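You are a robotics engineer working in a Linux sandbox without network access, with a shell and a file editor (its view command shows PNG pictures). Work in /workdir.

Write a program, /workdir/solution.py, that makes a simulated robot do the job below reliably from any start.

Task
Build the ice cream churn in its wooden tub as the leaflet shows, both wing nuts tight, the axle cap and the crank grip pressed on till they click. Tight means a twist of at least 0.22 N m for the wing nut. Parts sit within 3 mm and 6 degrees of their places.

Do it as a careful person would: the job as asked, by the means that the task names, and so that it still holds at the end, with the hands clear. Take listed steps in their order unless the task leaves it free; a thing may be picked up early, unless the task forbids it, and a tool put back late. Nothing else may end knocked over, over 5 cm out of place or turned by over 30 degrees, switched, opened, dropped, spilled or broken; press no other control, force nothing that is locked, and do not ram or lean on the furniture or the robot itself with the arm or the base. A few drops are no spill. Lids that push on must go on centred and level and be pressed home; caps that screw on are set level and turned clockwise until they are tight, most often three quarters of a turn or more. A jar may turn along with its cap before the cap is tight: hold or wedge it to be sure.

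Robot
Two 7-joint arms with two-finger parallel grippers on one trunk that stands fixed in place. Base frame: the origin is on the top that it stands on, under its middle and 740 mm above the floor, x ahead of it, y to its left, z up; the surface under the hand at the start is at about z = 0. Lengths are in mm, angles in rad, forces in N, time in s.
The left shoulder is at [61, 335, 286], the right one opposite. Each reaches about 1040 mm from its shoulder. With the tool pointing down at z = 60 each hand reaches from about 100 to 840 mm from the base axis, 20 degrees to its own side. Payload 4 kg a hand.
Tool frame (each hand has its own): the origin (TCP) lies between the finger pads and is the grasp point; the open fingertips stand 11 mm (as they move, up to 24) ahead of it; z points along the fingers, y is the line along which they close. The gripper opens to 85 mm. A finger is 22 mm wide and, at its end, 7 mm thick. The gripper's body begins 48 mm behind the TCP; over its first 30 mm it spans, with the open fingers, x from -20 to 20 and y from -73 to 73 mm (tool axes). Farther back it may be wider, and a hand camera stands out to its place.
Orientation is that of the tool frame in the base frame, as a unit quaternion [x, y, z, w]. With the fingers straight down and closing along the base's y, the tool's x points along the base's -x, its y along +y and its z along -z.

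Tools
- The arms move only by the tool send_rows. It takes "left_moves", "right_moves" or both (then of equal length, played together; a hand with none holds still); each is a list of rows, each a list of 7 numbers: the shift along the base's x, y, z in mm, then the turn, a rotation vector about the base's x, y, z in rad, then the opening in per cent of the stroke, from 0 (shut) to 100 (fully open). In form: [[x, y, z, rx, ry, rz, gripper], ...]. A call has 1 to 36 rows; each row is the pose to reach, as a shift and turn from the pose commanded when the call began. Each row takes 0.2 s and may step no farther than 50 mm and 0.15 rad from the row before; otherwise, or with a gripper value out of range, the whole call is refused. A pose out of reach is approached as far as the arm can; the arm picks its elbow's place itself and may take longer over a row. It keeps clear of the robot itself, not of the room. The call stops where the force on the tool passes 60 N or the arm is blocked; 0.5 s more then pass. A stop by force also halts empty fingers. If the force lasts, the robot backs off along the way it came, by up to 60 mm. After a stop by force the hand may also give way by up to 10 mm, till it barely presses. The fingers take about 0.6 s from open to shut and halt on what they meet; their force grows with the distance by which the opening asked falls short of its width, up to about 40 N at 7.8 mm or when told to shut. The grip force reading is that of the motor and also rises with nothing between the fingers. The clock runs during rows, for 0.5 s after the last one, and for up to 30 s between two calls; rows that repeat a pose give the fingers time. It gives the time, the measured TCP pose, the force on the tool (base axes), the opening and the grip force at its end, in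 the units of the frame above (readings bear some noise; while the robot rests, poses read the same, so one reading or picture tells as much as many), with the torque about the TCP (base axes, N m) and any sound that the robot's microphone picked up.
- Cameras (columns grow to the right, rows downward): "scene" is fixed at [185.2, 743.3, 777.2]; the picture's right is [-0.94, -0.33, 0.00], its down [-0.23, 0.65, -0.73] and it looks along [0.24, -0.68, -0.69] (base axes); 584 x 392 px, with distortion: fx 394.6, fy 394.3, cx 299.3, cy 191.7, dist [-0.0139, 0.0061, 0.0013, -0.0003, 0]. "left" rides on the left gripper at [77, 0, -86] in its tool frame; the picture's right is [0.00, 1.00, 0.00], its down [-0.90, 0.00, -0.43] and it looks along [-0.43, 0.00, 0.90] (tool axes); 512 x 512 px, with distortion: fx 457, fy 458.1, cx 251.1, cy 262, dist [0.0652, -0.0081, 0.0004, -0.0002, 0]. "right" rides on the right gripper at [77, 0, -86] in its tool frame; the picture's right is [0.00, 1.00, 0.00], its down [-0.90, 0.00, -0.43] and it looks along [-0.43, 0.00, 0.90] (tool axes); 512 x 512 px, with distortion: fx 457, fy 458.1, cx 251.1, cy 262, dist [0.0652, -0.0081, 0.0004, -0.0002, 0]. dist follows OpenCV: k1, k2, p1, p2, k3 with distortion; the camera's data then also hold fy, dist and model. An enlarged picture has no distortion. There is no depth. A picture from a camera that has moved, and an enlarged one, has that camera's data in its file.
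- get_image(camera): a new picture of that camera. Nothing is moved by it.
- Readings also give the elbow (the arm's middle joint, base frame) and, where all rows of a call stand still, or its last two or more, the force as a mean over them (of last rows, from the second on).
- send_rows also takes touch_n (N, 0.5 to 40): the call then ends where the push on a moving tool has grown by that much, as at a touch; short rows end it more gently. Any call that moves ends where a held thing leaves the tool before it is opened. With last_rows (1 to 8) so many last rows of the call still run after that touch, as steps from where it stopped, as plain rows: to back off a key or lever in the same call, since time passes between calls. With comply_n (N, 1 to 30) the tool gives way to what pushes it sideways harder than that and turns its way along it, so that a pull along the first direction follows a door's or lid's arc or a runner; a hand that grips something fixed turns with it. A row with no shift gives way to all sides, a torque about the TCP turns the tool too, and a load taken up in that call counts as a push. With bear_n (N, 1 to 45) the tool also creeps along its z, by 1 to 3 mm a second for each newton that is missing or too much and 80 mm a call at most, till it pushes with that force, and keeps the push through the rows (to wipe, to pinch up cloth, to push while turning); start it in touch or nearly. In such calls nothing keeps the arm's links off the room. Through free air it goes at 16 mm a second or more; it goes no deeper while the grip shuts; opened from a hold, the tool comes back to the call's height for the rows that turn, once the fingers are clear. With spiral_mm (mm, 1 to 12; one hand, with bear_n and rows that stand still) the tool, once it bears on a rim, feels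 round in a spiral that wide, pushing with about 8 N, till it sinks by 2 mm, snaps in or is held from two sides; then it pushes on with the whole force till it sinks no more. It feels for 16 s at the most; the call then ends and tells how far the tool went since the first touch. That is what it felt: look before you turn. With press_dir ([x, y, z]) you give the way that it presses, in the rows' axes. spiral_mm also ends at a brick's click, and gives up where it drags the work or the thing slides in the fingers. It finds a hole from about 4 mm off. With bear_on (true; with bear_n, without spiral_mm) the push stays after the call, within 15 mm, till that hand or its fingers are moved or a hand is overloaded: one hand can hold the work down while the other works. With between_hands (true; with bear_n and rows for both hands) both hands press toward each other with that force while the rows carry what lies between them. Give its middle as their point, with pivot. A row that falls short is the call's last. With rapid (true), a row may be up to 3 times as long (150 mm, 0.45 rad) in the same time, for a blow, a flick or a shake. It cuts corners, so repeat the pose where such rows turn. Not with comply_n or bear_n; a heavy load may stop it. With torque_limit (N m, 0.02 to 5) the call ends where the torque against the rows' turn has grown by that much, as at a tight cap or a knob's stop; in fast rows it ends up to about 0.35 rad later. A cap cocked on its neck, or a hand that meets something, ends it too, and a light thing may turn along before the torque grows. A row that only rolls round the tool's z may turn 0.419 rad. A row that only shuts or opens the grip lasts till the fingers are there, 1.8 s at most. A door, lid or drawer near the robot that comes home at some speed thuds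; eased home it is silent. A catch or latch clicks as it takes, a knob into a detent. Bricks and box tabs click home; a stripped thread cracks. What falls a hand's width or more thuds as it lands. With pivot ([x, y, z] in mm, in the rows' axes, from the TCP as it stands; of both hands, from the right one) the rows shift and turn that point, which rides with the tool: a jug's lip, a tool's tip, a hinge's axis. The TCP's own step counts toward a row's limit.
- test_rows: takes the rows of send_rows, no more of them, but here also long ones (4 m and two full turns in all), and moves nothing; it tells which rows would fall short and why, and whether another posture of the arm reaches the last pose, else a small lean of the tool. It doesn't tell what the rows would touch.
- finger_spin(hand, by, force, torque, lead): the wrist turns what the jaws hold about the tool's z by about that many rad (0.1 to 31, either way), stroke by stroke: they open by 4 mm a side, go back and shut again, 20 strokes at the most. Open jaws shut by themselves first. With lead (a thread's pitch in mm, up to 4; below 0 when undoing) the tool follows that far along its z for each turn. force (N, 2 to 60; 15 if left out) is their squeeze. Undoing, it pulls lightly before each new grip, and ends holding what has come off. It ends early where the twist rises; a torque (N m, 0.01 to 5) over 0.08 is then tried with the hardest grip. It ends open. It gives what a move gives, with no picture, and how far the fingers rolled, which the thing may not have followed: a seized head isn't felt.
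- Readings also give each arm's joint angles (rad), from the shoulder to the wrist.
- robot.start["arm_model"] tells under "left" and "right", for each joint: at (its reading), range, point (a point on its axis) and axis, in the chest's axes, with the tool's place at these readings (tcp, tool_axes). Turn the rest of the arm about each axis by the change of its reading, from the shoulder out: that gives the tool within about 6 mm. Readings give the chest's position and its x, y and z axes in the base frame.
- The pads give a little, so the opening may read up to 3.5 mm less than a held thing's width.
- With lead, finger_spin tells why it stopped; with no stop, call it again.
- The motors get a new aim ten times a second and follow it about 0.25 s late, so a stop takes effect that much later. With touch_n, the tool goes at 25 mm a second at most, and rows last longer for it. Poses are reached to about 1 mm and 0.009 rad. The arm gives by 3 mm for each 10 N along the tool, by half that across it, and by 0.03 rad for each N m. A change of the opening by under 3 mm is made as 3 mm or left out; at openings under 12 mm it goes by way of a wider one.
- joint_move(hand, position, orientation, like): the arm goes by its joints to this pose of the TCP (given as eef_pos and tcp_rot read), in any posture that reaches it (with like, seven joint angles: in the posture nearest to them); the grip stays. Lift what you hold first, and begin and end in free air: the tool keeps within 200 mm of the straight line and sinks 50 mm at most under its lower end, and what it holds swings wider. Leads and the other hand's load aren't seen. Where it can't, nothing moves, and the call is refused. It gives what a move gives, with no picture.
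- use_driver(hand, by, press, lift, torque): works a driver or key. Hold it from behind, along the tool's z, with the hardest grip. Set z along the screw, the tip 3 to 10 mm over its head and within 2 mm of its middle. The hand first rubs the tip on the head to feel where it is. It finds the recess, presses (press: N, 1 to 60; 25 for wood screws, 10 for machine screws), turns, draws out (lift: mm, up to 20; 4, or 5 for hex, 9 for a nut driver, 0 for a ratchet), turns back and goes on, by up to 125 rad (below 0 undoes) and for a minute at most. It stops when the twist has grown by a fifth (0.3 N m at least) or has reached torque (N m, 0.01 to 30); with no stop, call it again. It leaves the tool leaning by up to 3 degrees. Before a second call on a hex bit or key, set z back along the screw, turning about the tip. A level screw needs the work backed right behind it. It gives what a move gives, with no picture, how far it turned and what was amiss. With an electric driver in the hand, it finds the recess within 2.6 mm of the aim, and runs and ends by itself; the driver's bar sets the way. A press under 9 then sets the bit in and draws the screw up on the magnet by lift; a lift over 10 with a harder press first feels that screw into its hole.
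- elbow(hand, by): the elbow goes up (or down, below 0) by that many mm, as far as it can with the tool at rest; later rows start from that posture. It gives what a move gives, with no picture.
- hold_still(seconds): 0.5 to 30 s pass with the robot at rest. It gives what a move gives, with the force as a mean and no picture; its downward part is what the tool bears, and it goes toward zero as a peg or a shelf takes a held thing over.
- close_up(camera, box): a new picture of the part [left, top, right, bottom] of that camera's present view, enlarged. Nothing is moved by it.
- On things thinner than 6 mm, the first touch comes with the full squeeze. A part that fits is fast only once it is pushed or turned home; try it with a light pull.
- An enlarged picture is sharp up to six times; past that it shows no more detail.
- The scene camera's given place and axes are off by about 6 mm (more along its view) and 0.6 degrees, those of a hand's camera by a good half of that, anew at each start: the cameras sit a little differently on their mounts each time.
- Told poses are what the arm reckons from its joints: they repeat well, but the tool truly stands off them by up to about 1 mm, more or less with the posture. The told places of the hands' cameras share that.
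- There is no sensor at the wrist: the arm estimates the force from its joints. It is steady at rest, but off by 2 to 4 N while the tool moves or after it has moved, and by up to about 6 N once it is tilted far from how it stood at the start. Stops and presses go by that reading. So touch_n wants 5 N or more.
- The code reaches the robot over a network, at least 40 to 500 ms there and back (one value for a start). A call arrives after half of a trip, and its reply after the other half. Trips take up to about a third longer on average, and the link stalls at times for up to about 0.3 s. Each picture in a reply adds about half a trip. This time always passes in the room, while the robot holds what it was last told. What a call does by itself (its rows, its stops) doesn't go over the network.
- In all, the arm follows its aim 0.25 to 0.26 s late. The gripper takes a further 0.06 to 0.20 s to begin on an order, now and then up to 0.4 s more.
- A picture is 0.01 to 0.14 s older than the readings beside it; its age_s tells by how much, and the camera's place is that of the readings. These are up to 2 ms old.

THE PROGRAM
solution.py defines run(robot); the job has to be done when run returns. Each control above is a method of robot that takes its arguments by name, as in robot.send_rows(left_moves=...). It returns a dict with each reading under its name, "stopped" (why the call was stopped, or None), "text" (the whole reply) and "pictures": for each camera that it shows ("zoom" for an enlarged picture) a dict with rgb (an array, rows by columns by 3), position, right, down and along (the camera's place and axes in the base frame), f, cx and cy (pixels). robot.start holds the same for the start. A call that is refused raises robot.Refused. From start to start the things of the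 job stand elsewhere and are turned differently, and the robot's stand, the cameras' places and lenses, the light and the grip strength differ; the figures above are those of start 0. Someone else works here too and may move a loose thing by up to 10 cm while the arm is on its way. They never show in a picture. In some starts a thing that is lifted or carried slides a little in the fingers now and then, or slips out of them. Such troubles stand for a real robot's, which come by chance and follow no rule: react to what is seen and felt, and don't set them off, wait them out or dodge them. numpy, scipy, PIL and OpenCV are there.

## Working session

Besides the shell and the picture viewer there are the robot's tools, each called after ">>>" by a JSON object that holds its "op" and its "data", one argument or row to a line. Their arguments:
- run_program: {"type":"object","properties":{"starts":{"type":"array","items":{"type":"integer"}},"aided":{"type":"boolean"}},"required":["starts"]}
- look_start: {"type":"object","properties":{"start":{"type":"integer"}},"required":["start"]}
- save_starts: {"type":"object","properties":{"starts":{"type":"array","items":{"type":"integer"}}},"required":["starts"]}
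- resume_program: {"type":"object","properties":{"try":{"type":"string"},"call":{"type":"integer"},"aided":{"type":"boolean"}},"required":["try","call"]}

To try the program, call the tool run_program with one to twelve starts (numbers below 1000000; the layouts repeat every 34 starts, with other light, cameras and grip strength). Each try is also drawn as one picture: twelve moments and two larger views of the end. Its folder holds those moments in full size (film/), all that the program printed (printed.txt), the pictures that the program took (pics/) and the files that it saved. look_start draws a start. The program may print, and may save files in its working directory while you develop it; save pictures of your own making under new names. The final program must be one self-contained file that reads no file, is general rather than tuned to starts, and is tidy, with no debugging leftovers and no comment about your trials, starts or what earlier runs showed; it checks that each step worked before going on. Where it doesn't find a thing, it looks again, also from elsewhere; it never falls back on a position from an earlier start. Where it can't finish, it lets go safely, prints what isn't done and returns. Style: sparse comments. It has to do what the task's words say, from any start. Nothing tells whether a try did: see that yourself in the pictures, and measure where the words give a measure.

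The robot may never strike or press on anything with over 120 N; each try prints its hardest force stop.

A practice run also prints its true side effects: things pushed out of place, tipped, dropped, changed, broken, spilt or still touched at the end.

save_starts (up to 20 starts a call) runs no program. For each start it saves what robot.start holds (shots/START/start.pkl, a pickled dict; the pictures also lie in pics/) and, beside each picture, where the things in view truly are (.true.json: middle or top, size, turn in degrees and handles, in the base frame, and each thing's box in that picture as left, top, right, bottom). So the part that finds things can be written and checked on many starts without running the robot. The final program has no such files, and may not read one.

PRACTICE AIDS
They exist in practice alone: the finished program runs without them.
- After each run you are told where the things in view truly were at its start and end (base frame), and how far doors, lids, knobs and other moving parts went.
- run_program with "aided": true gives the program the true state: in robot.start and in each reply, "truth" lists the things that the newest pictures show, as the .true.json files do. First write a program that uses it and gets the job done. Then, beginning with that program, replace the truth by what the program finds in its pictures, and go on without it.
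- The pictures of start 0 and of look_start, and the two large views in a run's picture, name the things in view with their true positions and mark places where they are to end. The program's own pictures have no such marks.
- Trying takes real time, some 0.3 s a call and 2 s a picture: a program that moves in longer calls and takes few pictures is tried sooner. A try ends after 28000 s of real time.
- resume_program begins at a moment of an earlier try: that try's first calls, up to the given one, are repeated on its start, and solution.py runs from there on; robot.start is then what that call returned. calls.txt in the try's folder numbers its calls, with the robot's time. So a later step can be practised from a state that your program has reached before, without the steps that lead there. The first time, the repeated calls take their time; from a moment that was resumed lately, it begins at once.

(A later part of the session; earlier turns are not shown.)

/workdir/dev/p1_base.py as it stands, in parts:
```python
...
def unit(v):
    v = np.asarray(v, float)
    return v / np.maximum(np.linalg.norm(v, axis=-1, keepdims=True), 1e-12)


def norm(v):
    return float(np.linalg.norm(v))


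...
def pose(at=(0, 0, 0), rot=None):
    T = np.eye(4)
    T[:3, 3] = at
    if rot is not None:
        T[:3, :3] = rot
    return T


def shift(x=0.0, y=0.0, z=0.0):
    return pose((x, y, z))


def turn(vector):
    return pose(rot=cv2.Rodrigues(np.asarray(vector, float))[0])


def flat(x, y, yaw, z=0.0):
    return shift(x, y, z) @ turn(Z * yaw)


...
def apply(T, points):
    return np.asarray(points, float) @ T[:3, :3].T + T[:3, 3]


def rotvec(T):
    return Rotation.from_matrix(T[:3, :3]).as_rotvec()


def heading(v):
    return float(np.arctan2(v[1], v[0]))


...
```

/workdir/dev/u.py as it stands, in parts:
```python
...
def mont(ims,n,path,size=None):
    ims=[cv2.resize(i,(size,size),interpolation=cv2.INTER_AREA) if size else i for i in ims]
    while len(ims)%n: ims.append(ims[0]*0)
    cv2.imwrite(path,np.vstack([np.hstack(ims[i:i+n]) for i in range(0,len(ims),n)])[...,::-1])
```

```bash
cd /workdir; cat dev/p4_view.py dev/d_fit.py dev/x1.py dev/layout.py dev/u.py
```

```text
# ---------------------------------------------------------------- pictures

class View:
    """A picture without distortion, with the pose of its camera."""

    def __init__(self, picture, mount=np.eye(4), hand=None):
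        self.rgb, self.f = picture["rgb"], picture["f"]
        self.centre = np.array([picture["cx"], picture["cy"]])
        if "dist" in picture:
            given = np.array([[self.f, 0, self.centre[0]], [0, picture["fy"], self.centre[1]], [0, 0, 1]])
            wanted = given.copy()
            wanted[1, 1] = self.f
            size = self.rgb.shape[1::-1]
            maps = cv2.initUndistortRectifyMap(given, np.array(picture["dist"], float), None, wanted, size, cv2.CV_32FC1)
            self.rgb = cv2.remap(self.rgb, *maps, cv2.INTER_CUBIC, borderMode=cv2.BORDER_REPLICATE)
        axes = np.c_[picture["right"], picture["down"], picture["along"]]
        self.told = pose(picture["position"], Rotation.from_matrix(axes).as_matrix())
        self.T = self.told @ mount
        self.hand = hand
        self.blockers = []
        self.log = cv2.GaussianBlur(np.log(self.rgb.astype(np.float32) + 20), (0, 0), 0.8)
        self.fields = {}

    @property
    def eye(self):
        return self.T[:3, 3]

    def project(self, points):
        q = (points - self.eye) @ self.T[:3, :3]
        return self.centre + self.f * q[..., :2] / np.maximum(q[..., 2:], 1.0)

    def inside(self, uv, margin=4):
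        return ((uv > margin) & (uv < np.array(self.rgb.shape[1::-1]) - 1 - margin)).all(-1)

    def on_plane(self, uv, z):
        uv = np.asarray(uv, float)
        ray = np.concatenate([(uv - self.centre) / self.f, np.ones_like(uv[..., :1])], -1) @ self.T[:3, :3].T
        return self.eye + ray * ((z - self.eye[2]) / np.minimum(ray[..., 2:], -0.02))

    def scale(self, point):
        """Pixels per mm at a point."""
        return self.f / max((point - self.eye) @ self.T[:3, 2], 1.0)

    def sees(self, points, others=()):
        seen = self.inside(self.project(points))
        for shape, T in [*self.blockers, *others]:
            back = inv(T)
            seen[seen] = ~shape.hides(apply(back, points[seen]), apply(back, self.eye))
        return seen

    def edges_of(self, shape, T, others=()):
        """The edge samples of a shape at pose T that this picture should show."""
        rows = shape.samples(apply(inv(T), self.eye))
        p = apply(T, rows[:, :3])
        across = np.linalg.norm(np.cross(rows[:, 3:6] @ T[:3, :3].T, unit(p - self.eye)), axis=1)
        return rows[self.sees(p, [(shape, T), *others]) & (across > 0.3)]

    def trace(self, rows, T):
        """Pixels of edge samples, and the normals of the edges there."""
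        p = apply(T, rows[:, :3])
        uv = self.project(p)
        t = unit(self.project(p + 0.1 * rows[:, 3:6] @ T[:3, :3].T) - uv)
        return uv, np.c_[t[:, 1], -t[:, 0]]

    def pick(self, image, uv):
        uv = uv.astype(np.float32)
        return cv2.remap(image, uv[..., 0], uv[..., 1], cv2.INTER_LINEAR, borderMode=cv2.BORDER_REPLICATE)

    def find_edges(self, uv, normal, reach):
        """Offset to the clearest edge near each pixel along its normal, and that edge's strength."""
        s = np.arange(-np.ceil(reach) - 2, np.ceil(reach) + 2.1, 0.5)
        line = uv[:, None] + normal[:, None] * s[:, None]
        side = np.c_[-normal[:, 1], normal[:, 0]][:, None]
        colour = sum(self.pick(self.log, line + k * side) for k in (-1.5, 0, 1.5)) / 3
        slope = np.linalg.norm(colour[:, 4:] - colour[:, :-4], axis=2) / 2
        s = s[3:-3]
        before, here, after = slope[:, :-2], slope[:, 1:-1], slope[:, 2:]
        merit = np.sqrt(here) * np.exp(-0.5 * (s / (0.7 * reach)) ** 2) * ((here >= before) & (here > after))
        k = merit.argmax(1)
        i = np.arange(len(k))
        bend = np.minimum(before[i, k] - 2 * here[i, k] + after[i, k], -1e-9)
        offset = s[k] + np.clip(0.25 * (before[i, k] - after[i, k]) / bend, -0.5, 0.5)
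        return offset, here[i, k] * (merit[i, k] > 0)

    def field(self, blur):
        """Edge direction at each pixel (as the doubled angle), faint edges counting less."""
        blur = max(0.5, round(2 * blur) / 2)
        if blur not in self.fields:
            if 0 not in self.fields:
                gx, gy = (cv2.Sobel(self.log, cv2.CV_32F, *d, scale=1 / 8) for d in ((1, 0), (0, 1)))
                a, b, c = (gx * gx).sum(2), (gy * gy).sum(2), (gx * gy).sum(2)
                self.fields[0] = np.dstack([a - b, 2 * c]) / (a + b + FAINT ** 2)[..., None]
            self.fields[blur] = cv2.GaussianBlur(self.fields[0], (0, 0), blur)
        return self.fields[blur]


FAINT = 0.03

import sys,pickle; sys.path.insert(0,'dev')
from u import mont
for f in ['p1_base','p2_shape','p3_parts','p4_view']: exec(open(f'dev/{f}.py').read())
np.set_printoptions(precision=2,suppress=True,linewidth=200)
def overlay(v,items,up=1):
    im=cv2.resize(v.rgb,None,fx=up,fy=up,interpolation=cv2.INTER_CUBIC)
    for sh,T in items:
        rows=v.edges_of(sh,T); uv,n=v.trace(rows,T)
        for p in uv: cv2.circle(im,tuple(np.round(((p+.5)*up-.5)*16).astype(int)),12,(0,255,0),-1,cv2.LINE_AA,4)
    return im
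def bundle(obs,shape,poses,mounts,free_mount=False,free_dims=True,view_sig=0,reaches=(4,3,2,1.2,.8,.6),dimsig=2,posedof=(0,1,5),fixpose=False):
    """obs: list of (view, pose index). reach in mm"""
    G=shape.groups; dims=np.zeros((G,2)); nv=len(obs); vs=np.zeros((nv,3)); hs=list(mounts)
    npar=6*len(poses)+6*len(hs)+2*G+3*nv; o1=6*len(poses); o2=o1+6*len(hs); o3=o2+2*G
    for reach in reaches:
        A=[];b=[];W=[];gs=[]
        for i,(v,k) in enumerate(obs):
            v.T=pose(vs[i])@v.told@mounts[v.hand]; T=poses[k]
            rows=v.edges_of(shape,T).copy()
            if len(rows)<3: continue
            g=rows[:,9].astype(int); rows[:,:3]+=rows[:,6:9]*dims[g,:1]+Z*dims[g,1:]
            uv,n=v.trace(rows,T); p=apply(T,rows[:,:3]); sc=v.scale(p.mean(0))
            off,stg=v.find_edges(uv,n,max(reach*sc,1.5))
            Jw=np.stack([((v.project(p+.01*e)-uv)*n).sum(1)/.01 for e in np.eye(3)],1)
            J=np.zeros((len(p),npar)); Jo=Jw@T[:3,:3]
            J[:,6*k:6*k+6]=np.c_[Jo,np.cross(rows[:,:3],Jo)]
            Jc=Jw@v.T[:3,:3]; pc=apply(inv(v.T),p); h=hs.index(v.hand)
            J[:,o1+6*h:o1+6*h+6]=-np.c_[Jc,np.cross(pc,Jc)]
            J[np.arange(len(p)),o2+2*g]=(Jo*rows[:,6:9]).sum(1); J[np.arange(len(p)),o2+2*g+1]=Jo[:,2]
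            J[:,o3+3*i:o3+3*i+3]=-Jw
            A.append(J/sc);b.append(off/sc);W.append(stg**2/(stg**2+FAINT**2));gs.append(g)
        A=np.concatenate(A);b=np.concatenate(b);W=np.concatenate(W);gs=np.concatenate(gs)
        sig=np.full(npar,1e-7); cur=np.zeros(npar)
        for k in range(len(poses)):
            for d in posedof: sig[6*k+d]=(30 if d<3 else .3) if not fixpose else 1e-7
        if free_mount: sig[o1:o2]=np.tile([5,5,5,.01,.01,.01],len(hs))
        if free_dims is not False:
            sig[o2:o3]=dimsig*(np.ones((G,2)) if free_dims is True else free_dims).ravel()+1e-7; cur[o2:o3]=dims.ravel()
        if view_sig: sig[o3:]=view_sig; cur[o3:]=vs.ravel()
        x=np.zeros(npar)
        for c in (2,1,.5,.35,.25):
            w=W/(1+((b-A@x)/(c*reach))**2)**2/.5**2
            x=np.linalg.solve(A.T@(A*w[:,None])+np.diag(1/sig**2),A.T@(w*b)-cur/sig**2)
        for k in range(len(poses)): poses[k]=poses[k]@nudge(x[6*k:6*k+6])
        for j,h in enumerate(hs): mounts[h]=mounts[h]@nudge(x[o1+6*j:o1+6*j+6])
        dims+=x[o2:o3].reshape(G,2); vs+=x[o3:].reshape(nv,3)
    r=b-A@x
    allr=shape.samples(np.array([300.,0,100]))
    for i,(v,k) in enumerate(obs): v.T=pose(vs[i])@v.told@mounts[v.hand]
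    if free_dims is not False:
      for g in range(G):
        m=gs==g; e=allr[allr[:,9]==g]
        if m.sum()>3 and len(e): print(f' g{g} lo{e[:,:3].min(0).round(1)} hi{e[:,:3].max(0).round(1)} n={m.sum()} w={W[m].mean():.2f} dout={dims[g,0]:.2f} dz={dims[g,1]:.2f} mad={np.median(abs(r[m])):.2f}')
    print('mad',np.median(abs(r)))
    return vs
def show(T): return np.r_[T[:3,3],np.degrees(rotvec(T))]
import numpy as np, time, pickle
from scipy.spatial.transform import Rotation as Rot
def rotv(v): return Rot.from_rotvec(v).as_matrix()
def down(yaw): return rotv([0,0,yaw])@np.diag([-1.,1,-1])
class X:
    def __init__(s,robot):
        s.r=robot; s.st=robot.start; s.log=[]; s.g={'left':100,'right':100}
    def pose(s,h): return np.array(s.st[h+'_eef_pos']),Rot.from_quat(s.st[h+'_tcp_rot']).as_matrix()
    def roll(s,h,p,R):
        p0,R0=s.pose(h)
        c=np.cross(R0[:,2],R[:,2]); n=np.linalg.norm(c)
        sw=c/max(n,1e-9)*np.arctan2(n,R0[:,2]@R[:,2])
        M=(rotv(sw)@R0).T@R; a=np.arctan2(M[1,0],M[0,0])
        sg=1 if h=='left' else -1
        b=np.array([60,330*sg])
        w0=(p0-309.5*R0[:,2])[:2]-b; w1=(p-309.5*R[:,2])[:2]-b
        da=np.arctan2(w1[1],w1[0])-np.arctan2(w0[1],w0[0])
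        q=s.st[h+'_joint angles'][6]+sg*(a+da)
        if q>np.pi: a-=sg*2*np.pi
        if q<-np.pi: a+=sg*2*np.pi
        return sw,a
    def goto(s,h,p,R,g=None,**kw):
        if g is not None: s.g[h]=g
        p=np.array(p,float); p0,R0=s.pose(h); sw,a=s.roll(h,p,R); d=p-p0
        n=int(max(np.linalg.norm(d)/45,np.hypot(np.linalg.norm(sw),a)/0.14))+1
        for k0 in range(0,n,36):
            Rb=rotv(sw*k0/n)@R0@rotv([0,0,a*k0/n])
            rows=[list(d*(k-k0)/n)+list(Rot.from_matrix(rotv(sw*k/n)@R0@rotv([0,0,a*k/n])@Rb.T).as_rotvec())+[s.g[h]] for k in range(k0+1,min(n,k0+36)+1)]
            s.st=s.r.send_rows(**{h+'_moves':rows},**kw)
        p1,R1=s.pose(h)
        print(h,'err',np.round(p1-p,1),np.round(Rot.from_matrix(R1@R.T).as_rotvec(),3),s.st[h+'_joint angles'],s.st[h+'_elbow'],s.st['stopped'],'t',s.st['time'])
        return s.st
    def aim(s,h,cam,tgt,yaw):
        al=np.array(tgt,float)-cam; al/=np.linalg.norm(al)
        rt=np.array([-np.sin(yaw),np.cos(yaw),0]); rt-=al*(rt@al); rt/=np.linalg.norm(rt)
        C=np.c_[rt,np.cross(al,rt),al]; Ct=np.c_[[0,1,0],[-.9026,0,-.4305],[-.4305,0,.9026]]
        R=C@Ct.T
        return s.goto(h,cam-R@[77,0,-86],R)
    def pic(s,h,tag,tgt=None,size=None):
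        r=s.r.get_image(camera=h); P=r['pictures'][h]
        if tgt is not None:
            d=np.array(tgt)-P['position']; z=d@P['along']; u=P['cx']+P['f']*(d@P['right'])/z; v=P['cy']+P['f']*(d@P['down'])/z
            w=max(P['f']*size/2/z,43); u=np.clip(u,w,512-w); v=np.clip(v,w,512-w)
            Z=s.r.close_up(camera=h,box=[int(u-w),int(v-w),int(u-w)+int(2*w),int(v-w)+int(2*w)])['pictures']['zoom']
        else: Z=None
        s.log.append(dict(tag=tag,hand=h,pic=P,zoom=Z,st={k:v for k,v in s.st.items() if k not in('pictures','text','arm_model')},truth=r.get('truth')))
    def save(s): pickle.dump(s.log,open('log.pkl','wb'))
import json,pickle,numpy as np,cv2
def truth(s):
    best=[]
    for c in ['scene','left','right']:
        t=json.load(open(f'shots/{s}/pics/000_{c}.true.json'))['things']
        if len(t)>len(best): best=t
    return best
if __name__=='__main__':
  col={'freezer block':(255,100,0),'cream can':(90,90,90),'churn paddle':(200,0,200),'clear churn cover':(200,200,0),'churn bridge':(0,0,255),'brass bush':(0,120,160),'small gear':(0,200,255),'large gear':(0,160,0),'crank arm':(0,0,160),'wing nut':(0,0,0),'axle cap':(120,0,0),'wooden crank grip':(60,120,200),'churn tub':(0,80,150),'leaflet':(150,150,150)}
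  W,H=470,390;k=0.33
  for page in range(3):
    im=np.full((H*3,W*4,3),255,np.uint8)
    for i in range(12):
        s=page*12+i
        if s>33: break
        ox,oy=W*(i%4),H*(i//4)
        P=lambda x,y:(int(ox+W/2-y*k),int(oy+H-30-x*k))
        cv2.rectangle(im,(ox,oy),(ox+W,oy+H),(0,0,0))
        cv2.putText(im,str(s),(ox+5,oy+20),0,0.7,(0,0,0),2)
        for y in (330,-330): 
            cv2.circle(im,P(60,y),int(46*k),(0,0,0),-1); cv2.circle(im,P(60,y),int(800*k),(220,220,220),1)
        cv2.circle(im,P(0,0),int(30*k),(100,0,0),-1)
        for t in truth(s):
            a=np.radians(t['yaw']);c=t['centre'];sx,sy=t['size'][:2]
            if t['name']=='wooden crank grip': sx=40;sy=40
            if sx==sy and 'paddle' not in t['name']: cv2.circle(im,P(*c[:2]),int(sx/2*k),col[t['name']],2);continue
            pts=[P(c[0]+np.cos(a)*u*sx/2-np.sin(a)*v*sy/2,c[1]+np.sin(a)*u*sx/2+np.cos(a)*v*sy/2) for u,v in((1,1),(1,-1),(-1,-1),(-1,1))]
            cv2.polylines(im,[np.array(pts)],True,col[t['name']],2)
            if 'tub' in t['name']: cv2.line(im,P(*c[:2]),P(c[0]+np.cos(a)*120,c[1]+np.sin(a)*120),(0,0,0),2)
    cv2.imwrite(f'pics/lay{page}.png',im)
import pickle,numpy as np,cv2
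from scipy.spatial.transform import Rotation as Rot
np.set_printoptions(precision=3,suppress=True,linewidth=200)
def mont(ims,n,path,size=None):
    ims=[cv2.resize(i,(size,size),interpolation=cv2.INTER_AREA) if size else i for i in ims]
    while len(ims)%n: ims.append(ims[0]*0)
    cv2.imwrite(path,np.vstack([np.hstack(ims[i:i+n]) for i in range(0,len(ims),n)])[...,::-1])
```

```bash
cd /workdir; ls pics | head -80; ls start0/pics; python3 -c "
import pickle,numpy as np
s=pickle.load(open('shots/0/start.pkl','rb'))
print(s.keys())
import json
print(json.dumps(s['arm_model'],default=str)[:3000])
print(s['text'][:1500])
"; cat shots/0/pics/000_scene.true.json | head -c 1500
```

```text
lay0.png
lay1.png
lay2.png
leaf2.png
m.png
m0.png
m1.png
000_left.json
000_left.png
000_right.json
000_right.png
000_scene.json
000_scene.png
dict_keys(['stopped', 'text', 'time', 'left_eef_pos', 'left_tcp_rot', 'left_wrist_force', 'left_ft_torque', 'left_grip_width', 'left_grip_force', 'left_joint angles', 'left_elbow', 'right_eef_pos', 'right_tcp_rot', 'right_wrist_force', 'right_ft_torque', 'right_grip_width', 'right_grip_force', 'right_joint angles', 'right_elbow', 'chest position', 'chest axes', 'pictures', 'arm_model'])
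{"left": {"at": [0.11798, 0.32044, -0.50807, 1.39539, 0.15429, 1.4652, 2.52026], "range": [[-3.05433, 3.05433], [-2.19911, 2.19911], [-3.05433, 3.05433], [0.03491, 2.53073], [-3.05433, 3.05433], [-2.04204, 2.04204], [-3.05433, 3.05433]], "point": [[60.0, 330.0, -128.3], [60.6, 335.3, 0.0], [127.2, 333.9, 199.7], [189.4, 320.9, 400.4], [354.5, 195.1, 379.4], [440.0, 133.7, 368.2], [439.9, 133.5, 200.8]], "axis": [[0.0, 0.0, -1.0], [0.1178, 0.993, 0.0], [0.3128, -0.0371, 0.9491], [0.5614, 0.8132, -0.1533], [0.809, -0.5783, -0.1054], [0.5815, 0.8135, -0.0004], [-0.0002, -0.0004, -1.0]], "slides": [false, false, false, false, false, false, false], "tcp": [439.9, 133.5, 58.7], "tool_axes": [[-1.0, -0.0007, 0.0002], [-0.0007, 1.0, -0.0004], [-0.0002, -0.0004, -1.0]]}, "right": {"at": [-0.78802, 0.68644, -1.52577, 1.63049, 0.68818, 1.49592, 2.35427], "range": [[-3.05433, 3.05433], [-2.19911, 2.19911], [-3.05433, 3.05433], [0.03491, 2.53073], [-3.05433, 3.05433], [-2.04204, 2.04204], [-3.05433, 3.05433]], "point": [[60.0, -330.0, -128.3], [56.2, -333.8, 0.0], [145.7, -432.8, 162.8], [236.5, -523.6, 329.5], [380.1, -372.9, 318.0], [454.7, -298.1, 310.1], [454.6, -298.0, 142.7]], "axis": [[0.0, 0.0, 1.0], [0.709, 0.7053, 0.0], [-0.447, 0.4493, -0.7735], [-0.513, 0.5796, 0.6331], [-0.7049, -0.7054, 0.0746], [-0.7074, 0.7068, -0.0003], [-0.0003, 0.0001, 1.0]], "slides": [false, false, false, false, false, false, false], "tcp": [454.6, -298.0, 0.6], "tool_axes": [[-1.0, 0.0015, -0.0003], [0.0015, 1.0, -0.0001], [0.0003, -0.0001, -1.0]]}}
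time: 0.0
left_eef_pos: [439.9, 133.9, 344.7]
left_tcp_rot: [-0.001, 1.0, 0.0, 0.0]
left_wrist_force: [0.0, 0.0, 0.0]
left_ft_torque: [0.0, 0.0, 0.0]
left_grip_width: 85.2
left_grip_force: 0.1
left_joint angles: [0.119, 0.321, -0.508, 1.396, 0.154, 1.464, 2.52]
left_elbow: [189.1, 321.0, 685.9]
right_eef_pos: [454.8, -297.8, 286.4]
right_tcp_rot: [0.001, 1.0, 0.0, 0.0]
right_wrist_force: [0.0, 0.0, 0.0]
right_ft_torque: [0.0, 0.0, 0.0]
right_grip_width: 85.2
right_grip_force: 0.0
right_joint angles: [-0.789, 0.686, -1.525, 1.63, 0.688, 1.496, 2.354]
right_elbow: [237.0, -524.2, 615.3]
chest position: [0.1, -0.0, 285.7]
chest axes: [[1.0, 0.0004, 0.0], [-0.0004, 1.0, 0.0], [0.0, 0.0, 1.0]]
{"time_s": 0.0, "things": [{"name": "freezer block", "centre": [344.0, 179.0, 66.0], "size": [48.0, 22.0, 131.0], "yaw": -44.0, "tilt": 0, "foot_top_z": [0.0, 131.0], "box": [309, 218, 328, 268]}, {"name": "freezer block", "centre": [521.0, 70.0, 66.0], "size": [48.0, 22.0, 131.0], "yaw": 139.0, "tilt": 0, "foot_top_z": [0.0, 131.0], "box": [257, 171, 274, 218]}, {"name": "cream can", "centre": [574.0, 232.0, 64.0], "size": [92.0, 92.0, 128.0], "yaw": 108.0, "tilt": 0, "foot_top_z": [0.0, 128.0], "box": [193, 202, 241, 266]}, {"name": "churn paddle", "centre": [353.0, -324.0, 86.0], "size": [80.0, 80.0, 171.0], "yaw": 41.0, "tilt": 0, "foot_top_z": [0.0, 171.0], "box": [350, 96, 375, 150]}, {"name": "clear churn cover", "centre": [497.0, 381.0, 11.0], "size": [98.0, 98.0, 21.0], "yaw": -126.0, "tilt": 0, "foot_top_z": [0.0, 21.0], "box": [198, 291, 244, 333]}, {"name": "churn bridge", "centre": [397.0, -189.0, 26.0], "size": [252.0, 34.0, 51.0], "yaw": -164.0, "tilt": 0, "foot_top_z": [0.0, 51.0], "box": [295, 154, 379, 169]}, {"name": "brass bush", "centre": [310.0, 238.0, 9.0], "size":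 [25.0, 25.0, 18.0], "yaw": 68.0, "tilt": 0, "foot_top_z": [0.0, 18.0], "box": [318, 274, 330, 287]}, {"name": "small gear", "centre": [160.0, 89.0, 5.0], "size": [41.0, 41.0, 10.0], "yaw": -150.0, "tilt": 0, "foot_top_z": [0.0, 10.0], "box": [391, 244, 409, 260]}, {"name": "large gear", "centre": [124.0, -125.0, 11.0], "size": [65.0, 65.0, 22.0], "yaw": 83.0, "tilt": 0, "foot_top_z": [0.0, 22
```

View /workdir/start0/pics/000_scene.png

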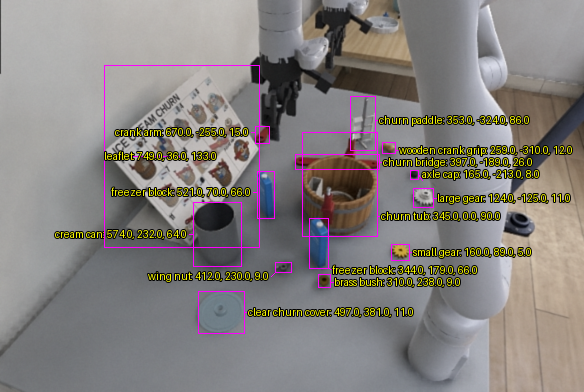

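View /workdir/pics/leaf2.png

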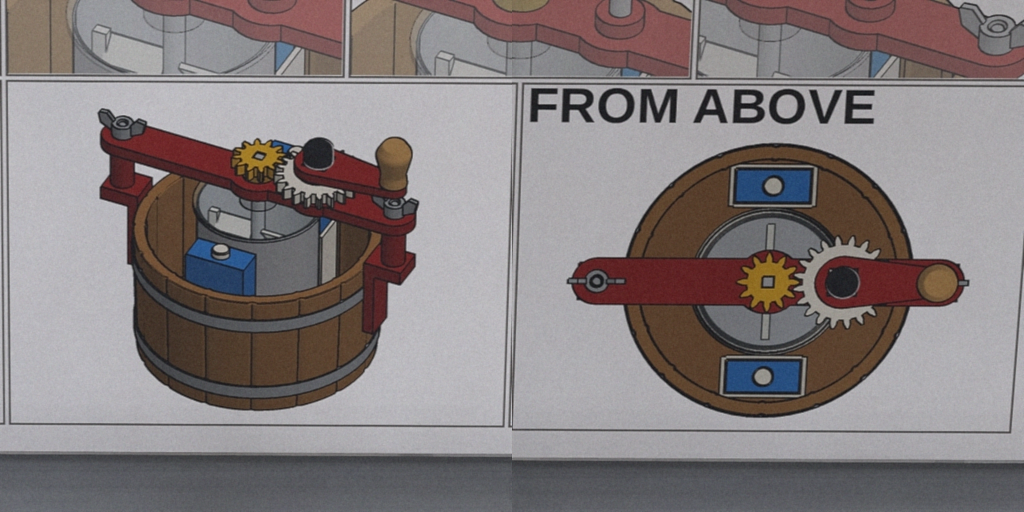

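```bash
cd /workdir; python3 -c "
import sys; sys.path.insert(0,'dev')
from u import *
L=pickle.load(open('runs/006_start0/log.pkl','rb'))
print([l['tag'] for l in L])
ims=[l['zoom']['rgb'] for l in L if l['zoom'] is not None]
print(len(ims))
mont(ims[:35],7,'pics/m.png',230)
"
```

```text
['freezer block top', 'freezer block side', 'freezer block top', 'freezer block side', 'freezer block side', 'cream can top', 'cream can side', 'cream can side', 'clear churn cover top', 'clear churn cover side', 'clear churn cover side', 'brass bush top', 'brass bush side', 'small gear top', 'small gear side', 'wing nut top', 'wing nut side', 'wing nut side', 'wing nut top', 'wing nut side', 'wing nut side', 'stud111', 'studs111', 'stud-111', 'studs-111', 'churn paddle top', 'churn paddle side', 'churn paddle side', 'churn bridge top', 'churn bridge side', 'large gear top', 'large gear side', 'crank arm top', 'crank arm side', 'crank arm side', 'axle cap top', 'axle cap side', 'wooden crank grip top', 'wooden crank grip side', 'stud111', 'studs111', 'stud-111', 'studs-111']
43
```

View /workdir/pics/m.png

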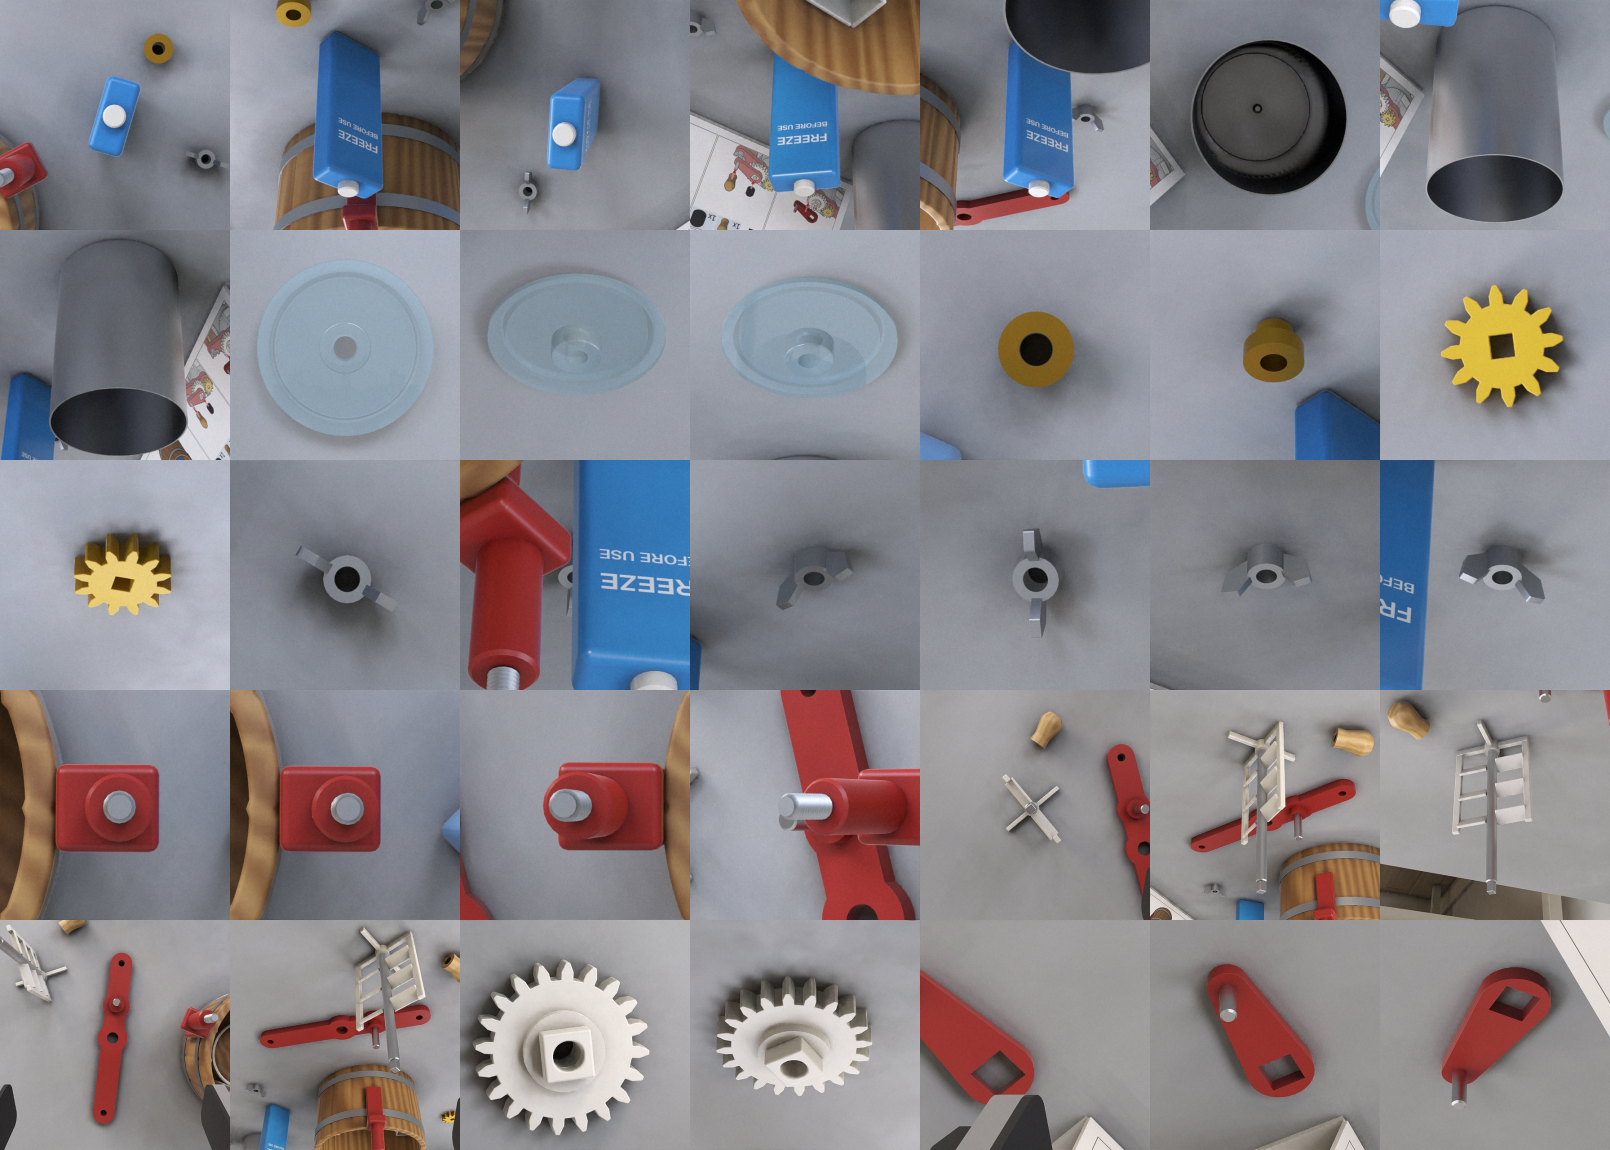

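```bash
cd /workdir; cat > dev/p5_arm.py <<'EOF'

# ---------------------------------------------------------------- the arms

class Arm:
    """Kinematics of one arm, which works with its elbow straight up."""

    def __init__(self, hand, start):
        model = start["arm_model"][hand]
        chest = pose(start["chest position"], np.transpose(start["chest axes"]))
        self.points = apply(chest, model["point"])
        self.axes = unit(model["axis"]) @ chest[:3, :3].T
        self.tool = chest @ pose(model["tcp"], Rotation.from_matrix(np.transpose(model["tool_axes"])).as_matrix())
        for k in reversed(range(7)):
            back = self.joint(k, -model["at"][k])
            self.points[k + 1:] = apply(back, self.points[k + 1:])
            self.axes[k + 1:] = self.axes[k + 1:] @ back[:3, :3].T
            self.tool = back @ self.tool
        self.low, self.high = np.transpose(model["range"]) + np.outer((1, -1), JOINT_MARGINS)
        self.root = flat(*self.points[0, :2], heading(self.axes[1]) - PI / 2, self.points[1, 2])
        self.signs = np.sign((self.axes @ self.root[:3, :3])[range(7), (2, 1, 2, 1, 2, 1, 2)])
        self.upper, self.fore, self.reach = np.diff([*self.points[1::2, 2], self.tool[2, 3]])
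        self.offset = apply(inv(self.root), self.tool[:3, 3])[1]

    def joint(self, k, angle):
        T = turn(self.axes[k] * angle)
        T[:3, 3] = self.points[k] - T[:3, :3] @ self.points[k]
        return T

    def place(self, q):
        """The tool's pose, and where shoulder, elbow and wrist are."""
        T, bends = np.eye(4), []
        for k in range(7):
            T = T @ self.joint(k, q[k])
            if k % 2:
                bends.append(apply(T, self.points[k]))
        return T @ self.tool, bends

    def solve(self, T):
        """The joint angles that put the tool at T, or None."""
        x, y, z = apply(inv(self.root), T[:3, 3] - self.reach * T[:3, 2])
        out = np.sqrt(max(x * x + y * y - self.offset ** 2, 0))
        cos = (out * out + z * z - self.upper ** 2 - self.fore ** 2) / (2 * self.upper * self.fore)
        if out < 80 or abs(cos) > 1:
            return None
        bearing, elbow = np.arctan2(y, x) - np.arctan2(self.offset, out), np.arccos(cos)
        lean = np.arctan2(out, z) - np.arctan2(self.fore * np.sin(elbow), self.upper + self.fore * cos)
        forearm = self.root @ turn(Z * bearing) @ turn(Y * (lean + elbow))
        R = forearm[:3, :3].T @ T[:3, :3] @ self.tool[:3, :3].T @ self.root[:3, :3]
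        s = 1 if R[0, 2] > -0.3 * abs(R[1, 2]) else -1
        wrist = np.arctan2(s * R[1, 2], s * R[0, 2]), s * np.arccos(min(R[2, 2], 1)), np.arctan2(s * R[2, 1], -s * R[2, 0])
        q = self.signs * (bearing, lean, 0, elbow, *wrist)
        return q if (q > self.low).all() and (q < self.high).all() and abs(q[5]) > 0.2 else None


JOINT_MARGINS = (0.1, 0.1, 0.1, 0.1, 0.1, 0.08, 0.2)
EOF
cat > dev/t.py <<'EOF'
import pickle
for f in ['p1_base','p5_arm']: exec(open(f'dev/{f}.py').read())
np.set_printoptions(precision=3,suppress=True,linewidth=200)
for st in (0,7):
  s=pickle.load(open(f'shots/{st}/start.pkl','rb'))
  for h in HANDS:
    a=Arm(h,s); print(a.points,a.axes,a.tool,a.signs,a.upper,a.fore,a.reach,a.offset,sep='\n') if st==0 else None
    T=pose(s[h+'_eef_pos'],Rotation.from_quat(s[h+'_tcp_rot']).as_matrix())
    print(a.place(s[h+'_joint angles'])[0][:3,3]-T[:3,3],a.place(s[h+'_joint angles'])[1],s[h+'_elbow'])
    for yaw in (0,1,2,3,4,5):
        T2=pose(T[:3,3])@turn(Z*yaw)@turn(Y*(PI+0.3))
        q=a.solve(T2); print(yaw,q, None if q is None else (a.place(q)[0][:3,3]-T2[:3,3], rotvec(inv(T2)@a.place(q)[0])))
EOF
python3 dev/t.py
```

```text
[[  59.968  330.024  157.4  ]
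 [  59.938  335.358  285.7  ]
 [  59.96   341.813  496.118]
 [  59.934  335.408  706.54 ]
 [  59.949  329.028  915.068]
 [  59.996  328.812 1020.925]
 [  59.969  328.674 1188.325]]
[[ 0.  0. -1.]
 [-0.  1.  0.]
 [ 0.  0.  1.]
 [-0.  1. -0.]
 [ 0.  0.  1.]
 [-0.  1. -0.]
 [-0.  0.  1.]]
[[  -1.       0.      -0.      59.994]
 [  -0.      -1.       0.     328.625]
 [  -0.       0.       1.    1330.425]
 [   0.       0.       0.       1.   ]]
[-1.  1.  1.  1.  1.  1.  1.]
420.8401956227995
314.38458200456785
309.50007979932025
-1.3989335986898936
[-0.045 -0.787 -0.716] [array([ 60.571, 335.324, 285.7  ]), array([189.585, 320.817, 686.027]), array([440.03 , 133.469, 653.484])] [189.1, 321.0, 685.9]
0 [ 0.392  0.486  0.     1.14  -0.116  1.793  2.74 ] (array([ 0.041,  0.088, -0.033]), array([-0., -0., -0.]))
1 [ 0.268  0.325  0.     1.387 -0.286  1.524  1.901] (array([-0.026,  0.086,  0.036]), array([-0., -0., -0.]))
2 [ 0.316  0.124  0.     1.648 -0.238  1.173  0.897] (array([-0.068,  0.016,  0.027]), array([-0.,  0., -0.]))
3 [ 0.561  0.083  0.     1.695  0.136  1.092 -0.465] (array([-0.058, -0.037, -0.112]), array([-0., -0., -0.]))
4 [ 0.689  0.254  0.     1.485  0.304  1.403 -1.598] (array([ 0.034, -0.017, -0.18 ]), array([-0., -0., -0.]))
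5 [ 0.608  0.447  0.     1.203  0.188  1.726 -2.459] (array([ 0.087,  0.026, -0.146]), array([-0., -0., -0.]))
[[  60.232 -329.976  157.4  ]
 [  60.248 -335.35   285.7  ]
 [  60.184 -341.719  496.115]
 [  60.226 -335.377  706.443]
 [  60.207 -328.968  914.824]
 [  60.193 -328.857 1020.761]
 [  60.209 -328.647 1188.161]]
[[ 0.  0.  1.]
 [-0.  1.  0.]
 [-0. -0. -1.]
 [-0.  1. -0.]
 [ 0. -0. -1.]
 [-0.  1. -0.]
 [ 0. -0. -1.]]
[[  -1.       0.      -0.      60.16 ]
 [  -0.      -1.       0.    -328.644]
 [  -0.       0.       1.    1330.261]
 [   0.       0.       0.       1.   ]]
[ 1.  1. -1.  1. -1.  1. -1.]
420.7433455099775
314.3177219096576
309.4999190964447
1.3322434565421872
[ 0.181 -0.608 -0.022] [array([  56.43 , -333.774,  285.7  ]), array([ 236.521, -523.572,  615.315]), array([ 455.061, -298.405,  595.878])] [237.0, -524.2, 615.3]
0 None None
1 [ 0.238  0.383 -0.     1.491  0.206  1.489 -2.42 ] (array([-0.069, -0.078, -0.006]), array([-0., -0.,  0.]))
2 [ 0.309  0.198 -0.     1.752  0.324  1.175 -1.574] (array([-0.054, -0.149, -0.042]), array([-0., -0.,  0.]))
3 [ 0.142  0.044 -0.     1.932  0.108  0.88  -0.341] (array([ 0.011, -0.135,  0.005]), array([-0., -0.,  0.]))
4 [-0.115  0.112 -0.     1.856 -0.291  1.02   1.106] (array([ 0.08 , -0.095,  0.115]), array([-0., -0.,  0.]))
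5 [-0.135  0.308 -0.     1.601 -0.279  1.366  2.068] (array([ 0.054, -0.042,  0.119]), array([-0., -0.,  0.]))
[-0.417  0.297 -0.41 ] [array([ 60.964, 335.325, 285.8  ]), array([223.647, 298.138, 672.076]), array([450.987,  89.273, 611.99 ])] [224.1, 297.9, 672.0]
0 [ 0.461  0.572  0.     1.129 -0.133  1.709  2.68 ] (array([-0.034,  0.085,  0.11 ]), array([0., 0., 0.]))
1 [ 0.354  0.402  0.     1.407 -0.297  1.406  1.848] (array([-0.047,  0.047,  0.166]), array([0., 0., 0.]))
2 [ 0.418  0.212  0.     1.678 -0.23   1.036  0.82 ] (array([-0.037, -0.002,  0.133]), array([-0.,  0.,  0.]))
3 [ 0.646  0.19   0.     1.705  0.172  0.988 -0.58 ] (array([-0.027,  0.012, -0.015]), array([-0., -0.,  0.]))
4 [ 0.75   0.365  0.     1.464  0.309  1.335 -1.684] (array([ 0.022,  0.063, -0.061]), array([ 0., -0.,  0.]))
5 [ 0.666  0.551  0.     1.166  0.173  1.67  -2.528] (array([ 0.021,  0.088, -0.006]), array([ 0., -0.,  0.]))
[0.257 0.164 0.006] [array([  56.032, -333.476,  285.8  ]), array([ 212.546, -513.855,  632.405]), array([ 447.218, -308.816,  590.705])] [213.0, -514.1, 632.0]
0 None None
1 [ 0.218  0.365 -0.     1.536  0.211  1.459 -2.407] (array([-0.021, -0.055, -0.168]), array([-0.,  0., -0.]))
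2 [ 0.287  0.18  -0.     1.793  0.327  1.146 -1.561] (array([-0.003, -0.095, -0.173]), array([-0.,  0., -0.]))
3 [ 0.11   0.029 -0.     1.966  0.098  0.857 -0.305] (array([ 0.051, -0.082, -0.102]), array([-0., -0., -0.]))
4 [-0.149  0.104 -0.     1.884 -0.299  1.01   1.149] (array([ 0.095, -0.073, -0.022]), array([-0.,  0., -0.]))
5 [-0.163  0.3   -0.     1.631 -0.276  1.352  2.1  ] (array([ 0.064, -0.028, -0.048]), array([-0.,  0., -0.]))
```

```bash
cd /workdir; cat > dev/build.sh <<'EOF'
#!/bin/bash
# usage: dev/build.sh [extra files appended]
cd /workdir; cat dev/p[0-9]*.py "$@" > solution.py; python3 -m py_compile solution.py && wc -l solution.py
EOF
chmod +x dev/build.sh
cat > dev/e1.py <<'EOF'

import pickle
np.set_printoptions(precision=3,suppress=True,linewidth=200)
def run(robot):
    now=dict(robot.start); arms={h:Arm(h,now) for h in HANDS}; log=[]
    def tool(h): return pose(now[h+'_eef_pos'],Rotation.from_quat(now[h+'_tcp_rot']).as_matrix())
    def jm(h,q):
        T=arms[h].place(q)[0]; t0=now['time']; q0=np.array(now[h+'_joint angles'])
        P=np.array([arms[h].place(q0+(q-q0)*s)[0][:3,3] for s in np.linspace(0,1,21)]); d=unit(P[-1]-P[0]); dev=np.linalg.norm(np.cross(P-P[0],d),axis=1).max(); sink=min(P[0,2],P[-1,2])-P[:,2].min()
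        try: r=robot.joint_move(hand=h,position=T[:3,3].tolist(),orientation=Rotation.from_matrix(T[:3,:3]).as_quat().tolist(),like=list(map(float,q)))
        except robot.Refused as e: print('REFUSED',h,q,dev,sink,e); return
        now.update(r); print(h,'dq',q-q0,'dev %.0f sink %.0f dt %.1f'%(dev,sink,now['time']-t0),'qerr',now[h+'_joint angles']-q,'err',tool(h)[:3,3]-T[:3,3],rotvec(tool(h)@inv(T)),r['stopped'])
        return r
    CAM=pose([77,0,-86],np.c_[[0,1,0],[-.9026,0,-.4305],[-.4305,0,.9026]])
    def aim(h,eye,tgt,roll=0):
        eye=np.array(eye,float); al=unit(np.array(tgt)-eye); up=way(heading(eye-arms[h].root[:3,3])+roll) if al[2]<-.5 else Z
        rt=unit(np.cross(al,up)); T=pose(eye,np.c_[rt,np.cross(al,rt),al])@inv(CAM); q=arms[h].solve(T)
        if q is None: print('no ik',h,eye,tgt); return
        return jm(h,q)
    def pic(h,tag):
        log.append(dict(tag=tag,hand=h,pic=robot.get_image(camera=h)['pictures'][h],st={k:v for k,v in now.items() if k not in('pictures','arm_model')}))
    park=np.array([0,-.1,0,.6,0,1.5,0])
    r=jm('right',park); print({k:v for k,v in (r or {}).items() if k!='pictures'})
    r=aim('left',(400,100,700),(400,0,0)); pic('left','a')
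    aim('left',(400,300,650),(400,300,0)); pic('left','b')
    aim('left',(200,-50,650),(200,-100,0)); pic('left','c')
    T=shift(400,100,450)@turn(Y*PI)
    for yaw in (PI,PI/2,-PI/2,-PI/2+.05): jm('left',arms['left'].solve(T@turn(Z*yaw)))
    T=T@turn(Z*PI); jm('left',arms['left'].solve(T))
    aim('right',(400,-250,560),(420,100,520)); pic('right','g1')
    jm('left',arms['left'].solve(T@turn(Z*PI/2))); pic('right','g2')
    jm('left',arms['left'].solve(T@turn(Z*-PI/2))); pic('right','g3')
    for d in (.3,.6,1,2,-2,-1,-.5):
        T=shift(d,0,0)@T; jm('left',arms['left'].solve(T@turn(Z*-PI/2)))
    pickle.dump(log,open('log.pkl','wb'))
EOF
dev/build.sh dev/e1.py
```

```text
511 solution.py
```

>>> {"op": "run_program", "data": {
  "starts": [0],
  "aided": true
}}

```text
start 0: the program ran to its end; ended at 69 s after 24 calls; force stops 0; side effects: none; picture: runs/008_start0/film.png
truly, at the start (base frame, mm): freezer block middle [344.0, 179.0, 66.0], turned -44.0 degrees; freezer block middle [521.0, 70.0, 66.0], turned 139.0 degrees; cream can middle [574.0, 232.0, 64.0], turned 108.0 degrees; churn paddle middle [353.0, -324.0, 86.0], turned 41.0 degrees; clear churn cover middle [497.0, 381.0, 11.0], turned -126.0 degrees; churn bridge middle [397.0, -189.0, 26.0], turned -164.0 degrees; brass bush middle [310.0, 238.0, 9.0], turned 68.0 degrees; small gear middle [160.0, 89.0, 5.0], turned -150.0 degrees; large gear middle [124.0, -125.0, 11.0], turned 83.0 degrees; crank arm middle [670.0, -255.0, 15.0], turned -89.0 degrees; wing nut middle [412.0, 230.0, 9.0], turned -136.0 degrees; wing nut middle [551.0, -16.0, 9.0], turned 139.0 degrees; axle cap middle [165.0, -213.0, 8.0], turned -150.0 degrees; wooden crank grip middle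 [259.0, -310.0, 12.0], turned -33.0 degrees; churn tub middle [345.0, 0.0, 90.0], turned -90.0 degrees; leaflet middle [749.0, 36.0, 133.0], turned -90.0 degrees
truly, at the end (base frame, mm): freezer block middle [344.0, 179.0, 66.0], turned -44.0 degrees; freezer block middle [521.0, 70.0, 66.0], turned 139.0 degrees; cream can middle [574.0, 232.0, 64.0], turned 108.0 degrees; churn paddle middle [353.0, -324.0, 86.0], turned 41.0 degrees; clear churn cover middle [497.0, 381.0, 11.0], turned -126.0 degrees; churn bridge middle [397.0, -189.0, 26.0], turned -164.0 degrees; brass bush middle [310.0, 238.0, 9.0], turned 68.0 degrees; small gear middle [160.0, 89.0, 5.0], turned -150.0 degrees; large gear middle [124.0, -125.0, 11.0], turned 83.0 degrees; crank arm middle [670.0, -255.0, 15.0], turned -89.0 degrees; wing nut middle [412.0, 230.0, 9.0], turned -136.0 degrees; wing nut middle [551.0, -16.0, 9.0], turned 139.0 degrees; axle cap middle [165.0, -213.0, 8.0], turned -150.0 degrees; wooden crank grip middle [259.0, -310.0, 12.0], turned -33.0 degrees; churn tub middle [345.0, 0.0, 90.0], turned -90.0 degrees
-0.002  0.005  0.002  0.002 -0.002 -1.57 ] dev 0 sink 0 dt 5.3 qerr [ 0.026 -0.004  0.035  0.007 -0.007 -0.005  0.01 ] err [-0.394  0.226 -0.142] [ 0.    -0.003 -0.003] None
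left dq [-0.026  0.004 -0.035 -0.007  0.007  0.005  3.131] dev 0 sink 0 dt 9.9 qerr [-0.033  0.    -0.052  0.002  0.017 -0.004 -0.012] err [-0.047  0.153 -0.242] [ 0.001 -0.004 -0.002] None
left dq [ 0.033 -0.     0.052 -0.002 -0.017  0.004  0.062] dev 0 sink 0 dt 1.1 qerr [-0.039  0.    -0.061  0.003  0.019 -0.004 -0.015] err [-0.049  0.15  -0.242] [ 0.001 -0.004 -0.001] None
left dq [ 0.039 -0.     0.061 -0.003 -0.019  0.004 -1.605] dev 0 sink 0 dt 5.5 qerr [ 0.021  0.     0.031  0.002 -0.009  0.     0.006] err [ 0.016  0.463 -0.142] [0.    0.002 0.002] None
no ik right [ 400. -250.  560.] (420, 100, 520)
left dq [-0.021 -0.    -0.031 -0.002  0.009 -0.     1.564] dev 0 sink 0 dt 5.7 qerr [-0.023  0.    -0.033  0.002  0.01  -0.002 -0.012] err [-0.147  0.153  0.258] [-0.001 -0.001  0.003] None
left dq [ 0.023 -0.     0.033 -0.002 -0.01   0.002 -3.129] dev 0 sink 0 dt 10.2 qerr [ 0.015 -0.004  0.019  0.005 -0.003 -0.005  0.001] err [-0.094  0.026 -0.242] [ 0.    -0.003 -0.   ] None
left dq [-0.016  0.004 -0.019 -0.005  0.003  0.005 -0.001] dev 0 sink 0 dt 1.2 qerr [ 0.016 -0.004  0.019  0.005 -0.002 -0.005  0.003] err [-0.394  0.026 -0.242] [ 0.    -0.003 -0.   ] None
left dq [-0.017  0.005 -0.019 -0.007  0.002  0.005 -0.002] dev 0 sink 0 dt 0.9 qerr [ 0.016 -0.003  0.021  0.005 -0.003 -0.005  0.004] err [ 0.206  0.326 -0.342] [ 0.    -0.003 -0.   ] None
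left dq [-0.017  0.006 -0.021 -0.008  0.003  0.006 -0.003] dev 0 sink 0 dt 1.0 qerr [ 0.015 -0.004  0.021  0.007 -0.003 -0.006  0.005] err [ 0.206  0.626 -0.542] [ 0.    -0.003 -0.   ] None
left dq [-0.018  0.008 -0.021 -0.013  0.003  0.007 -0.002] dev 0 sink 0 dt 0.8 qerr [ 0.016 -0.005  0.021  0.006 -0.003 -0.006  0.003] err [-0.095  0.226 -0.342] [ 0.    -0.003 -0.   ] None
left dq [-0.013  0.001 -0.021  0.     0.003  0.005 -0.006] dev 0 sink 0 dt 1.0 qerr [ 0.017 -0.004  0.019  0.005 -0.003 -0.006  0.003] err [-0.194 -0.274 -0.242] [ 0.    -0.003 -0.   ] None
left dq [-0.016  0.001 -0.019 -0.002  0.003  0.005 -0.004] dev 0 sink 0 dt 0.9 qerr [ 0.016 -0.005  0.019  0.007 -0.003 -0.005  0.004] err [-0.494  0.426 -0.042] [ 0.    -0.003 -0.   ] None
left dq [-0.015  0.004 -0.019 -0.006  0.003  0.005 -0.005] dev 0 sink 0 dt 0.9 qerr [ 0.015 -0.004  0.019  0.006 -0.003 -0.005  0.005] err [ 0.206  0.326 -0.142] [ 0.    -0.003 -0.   ] None
```

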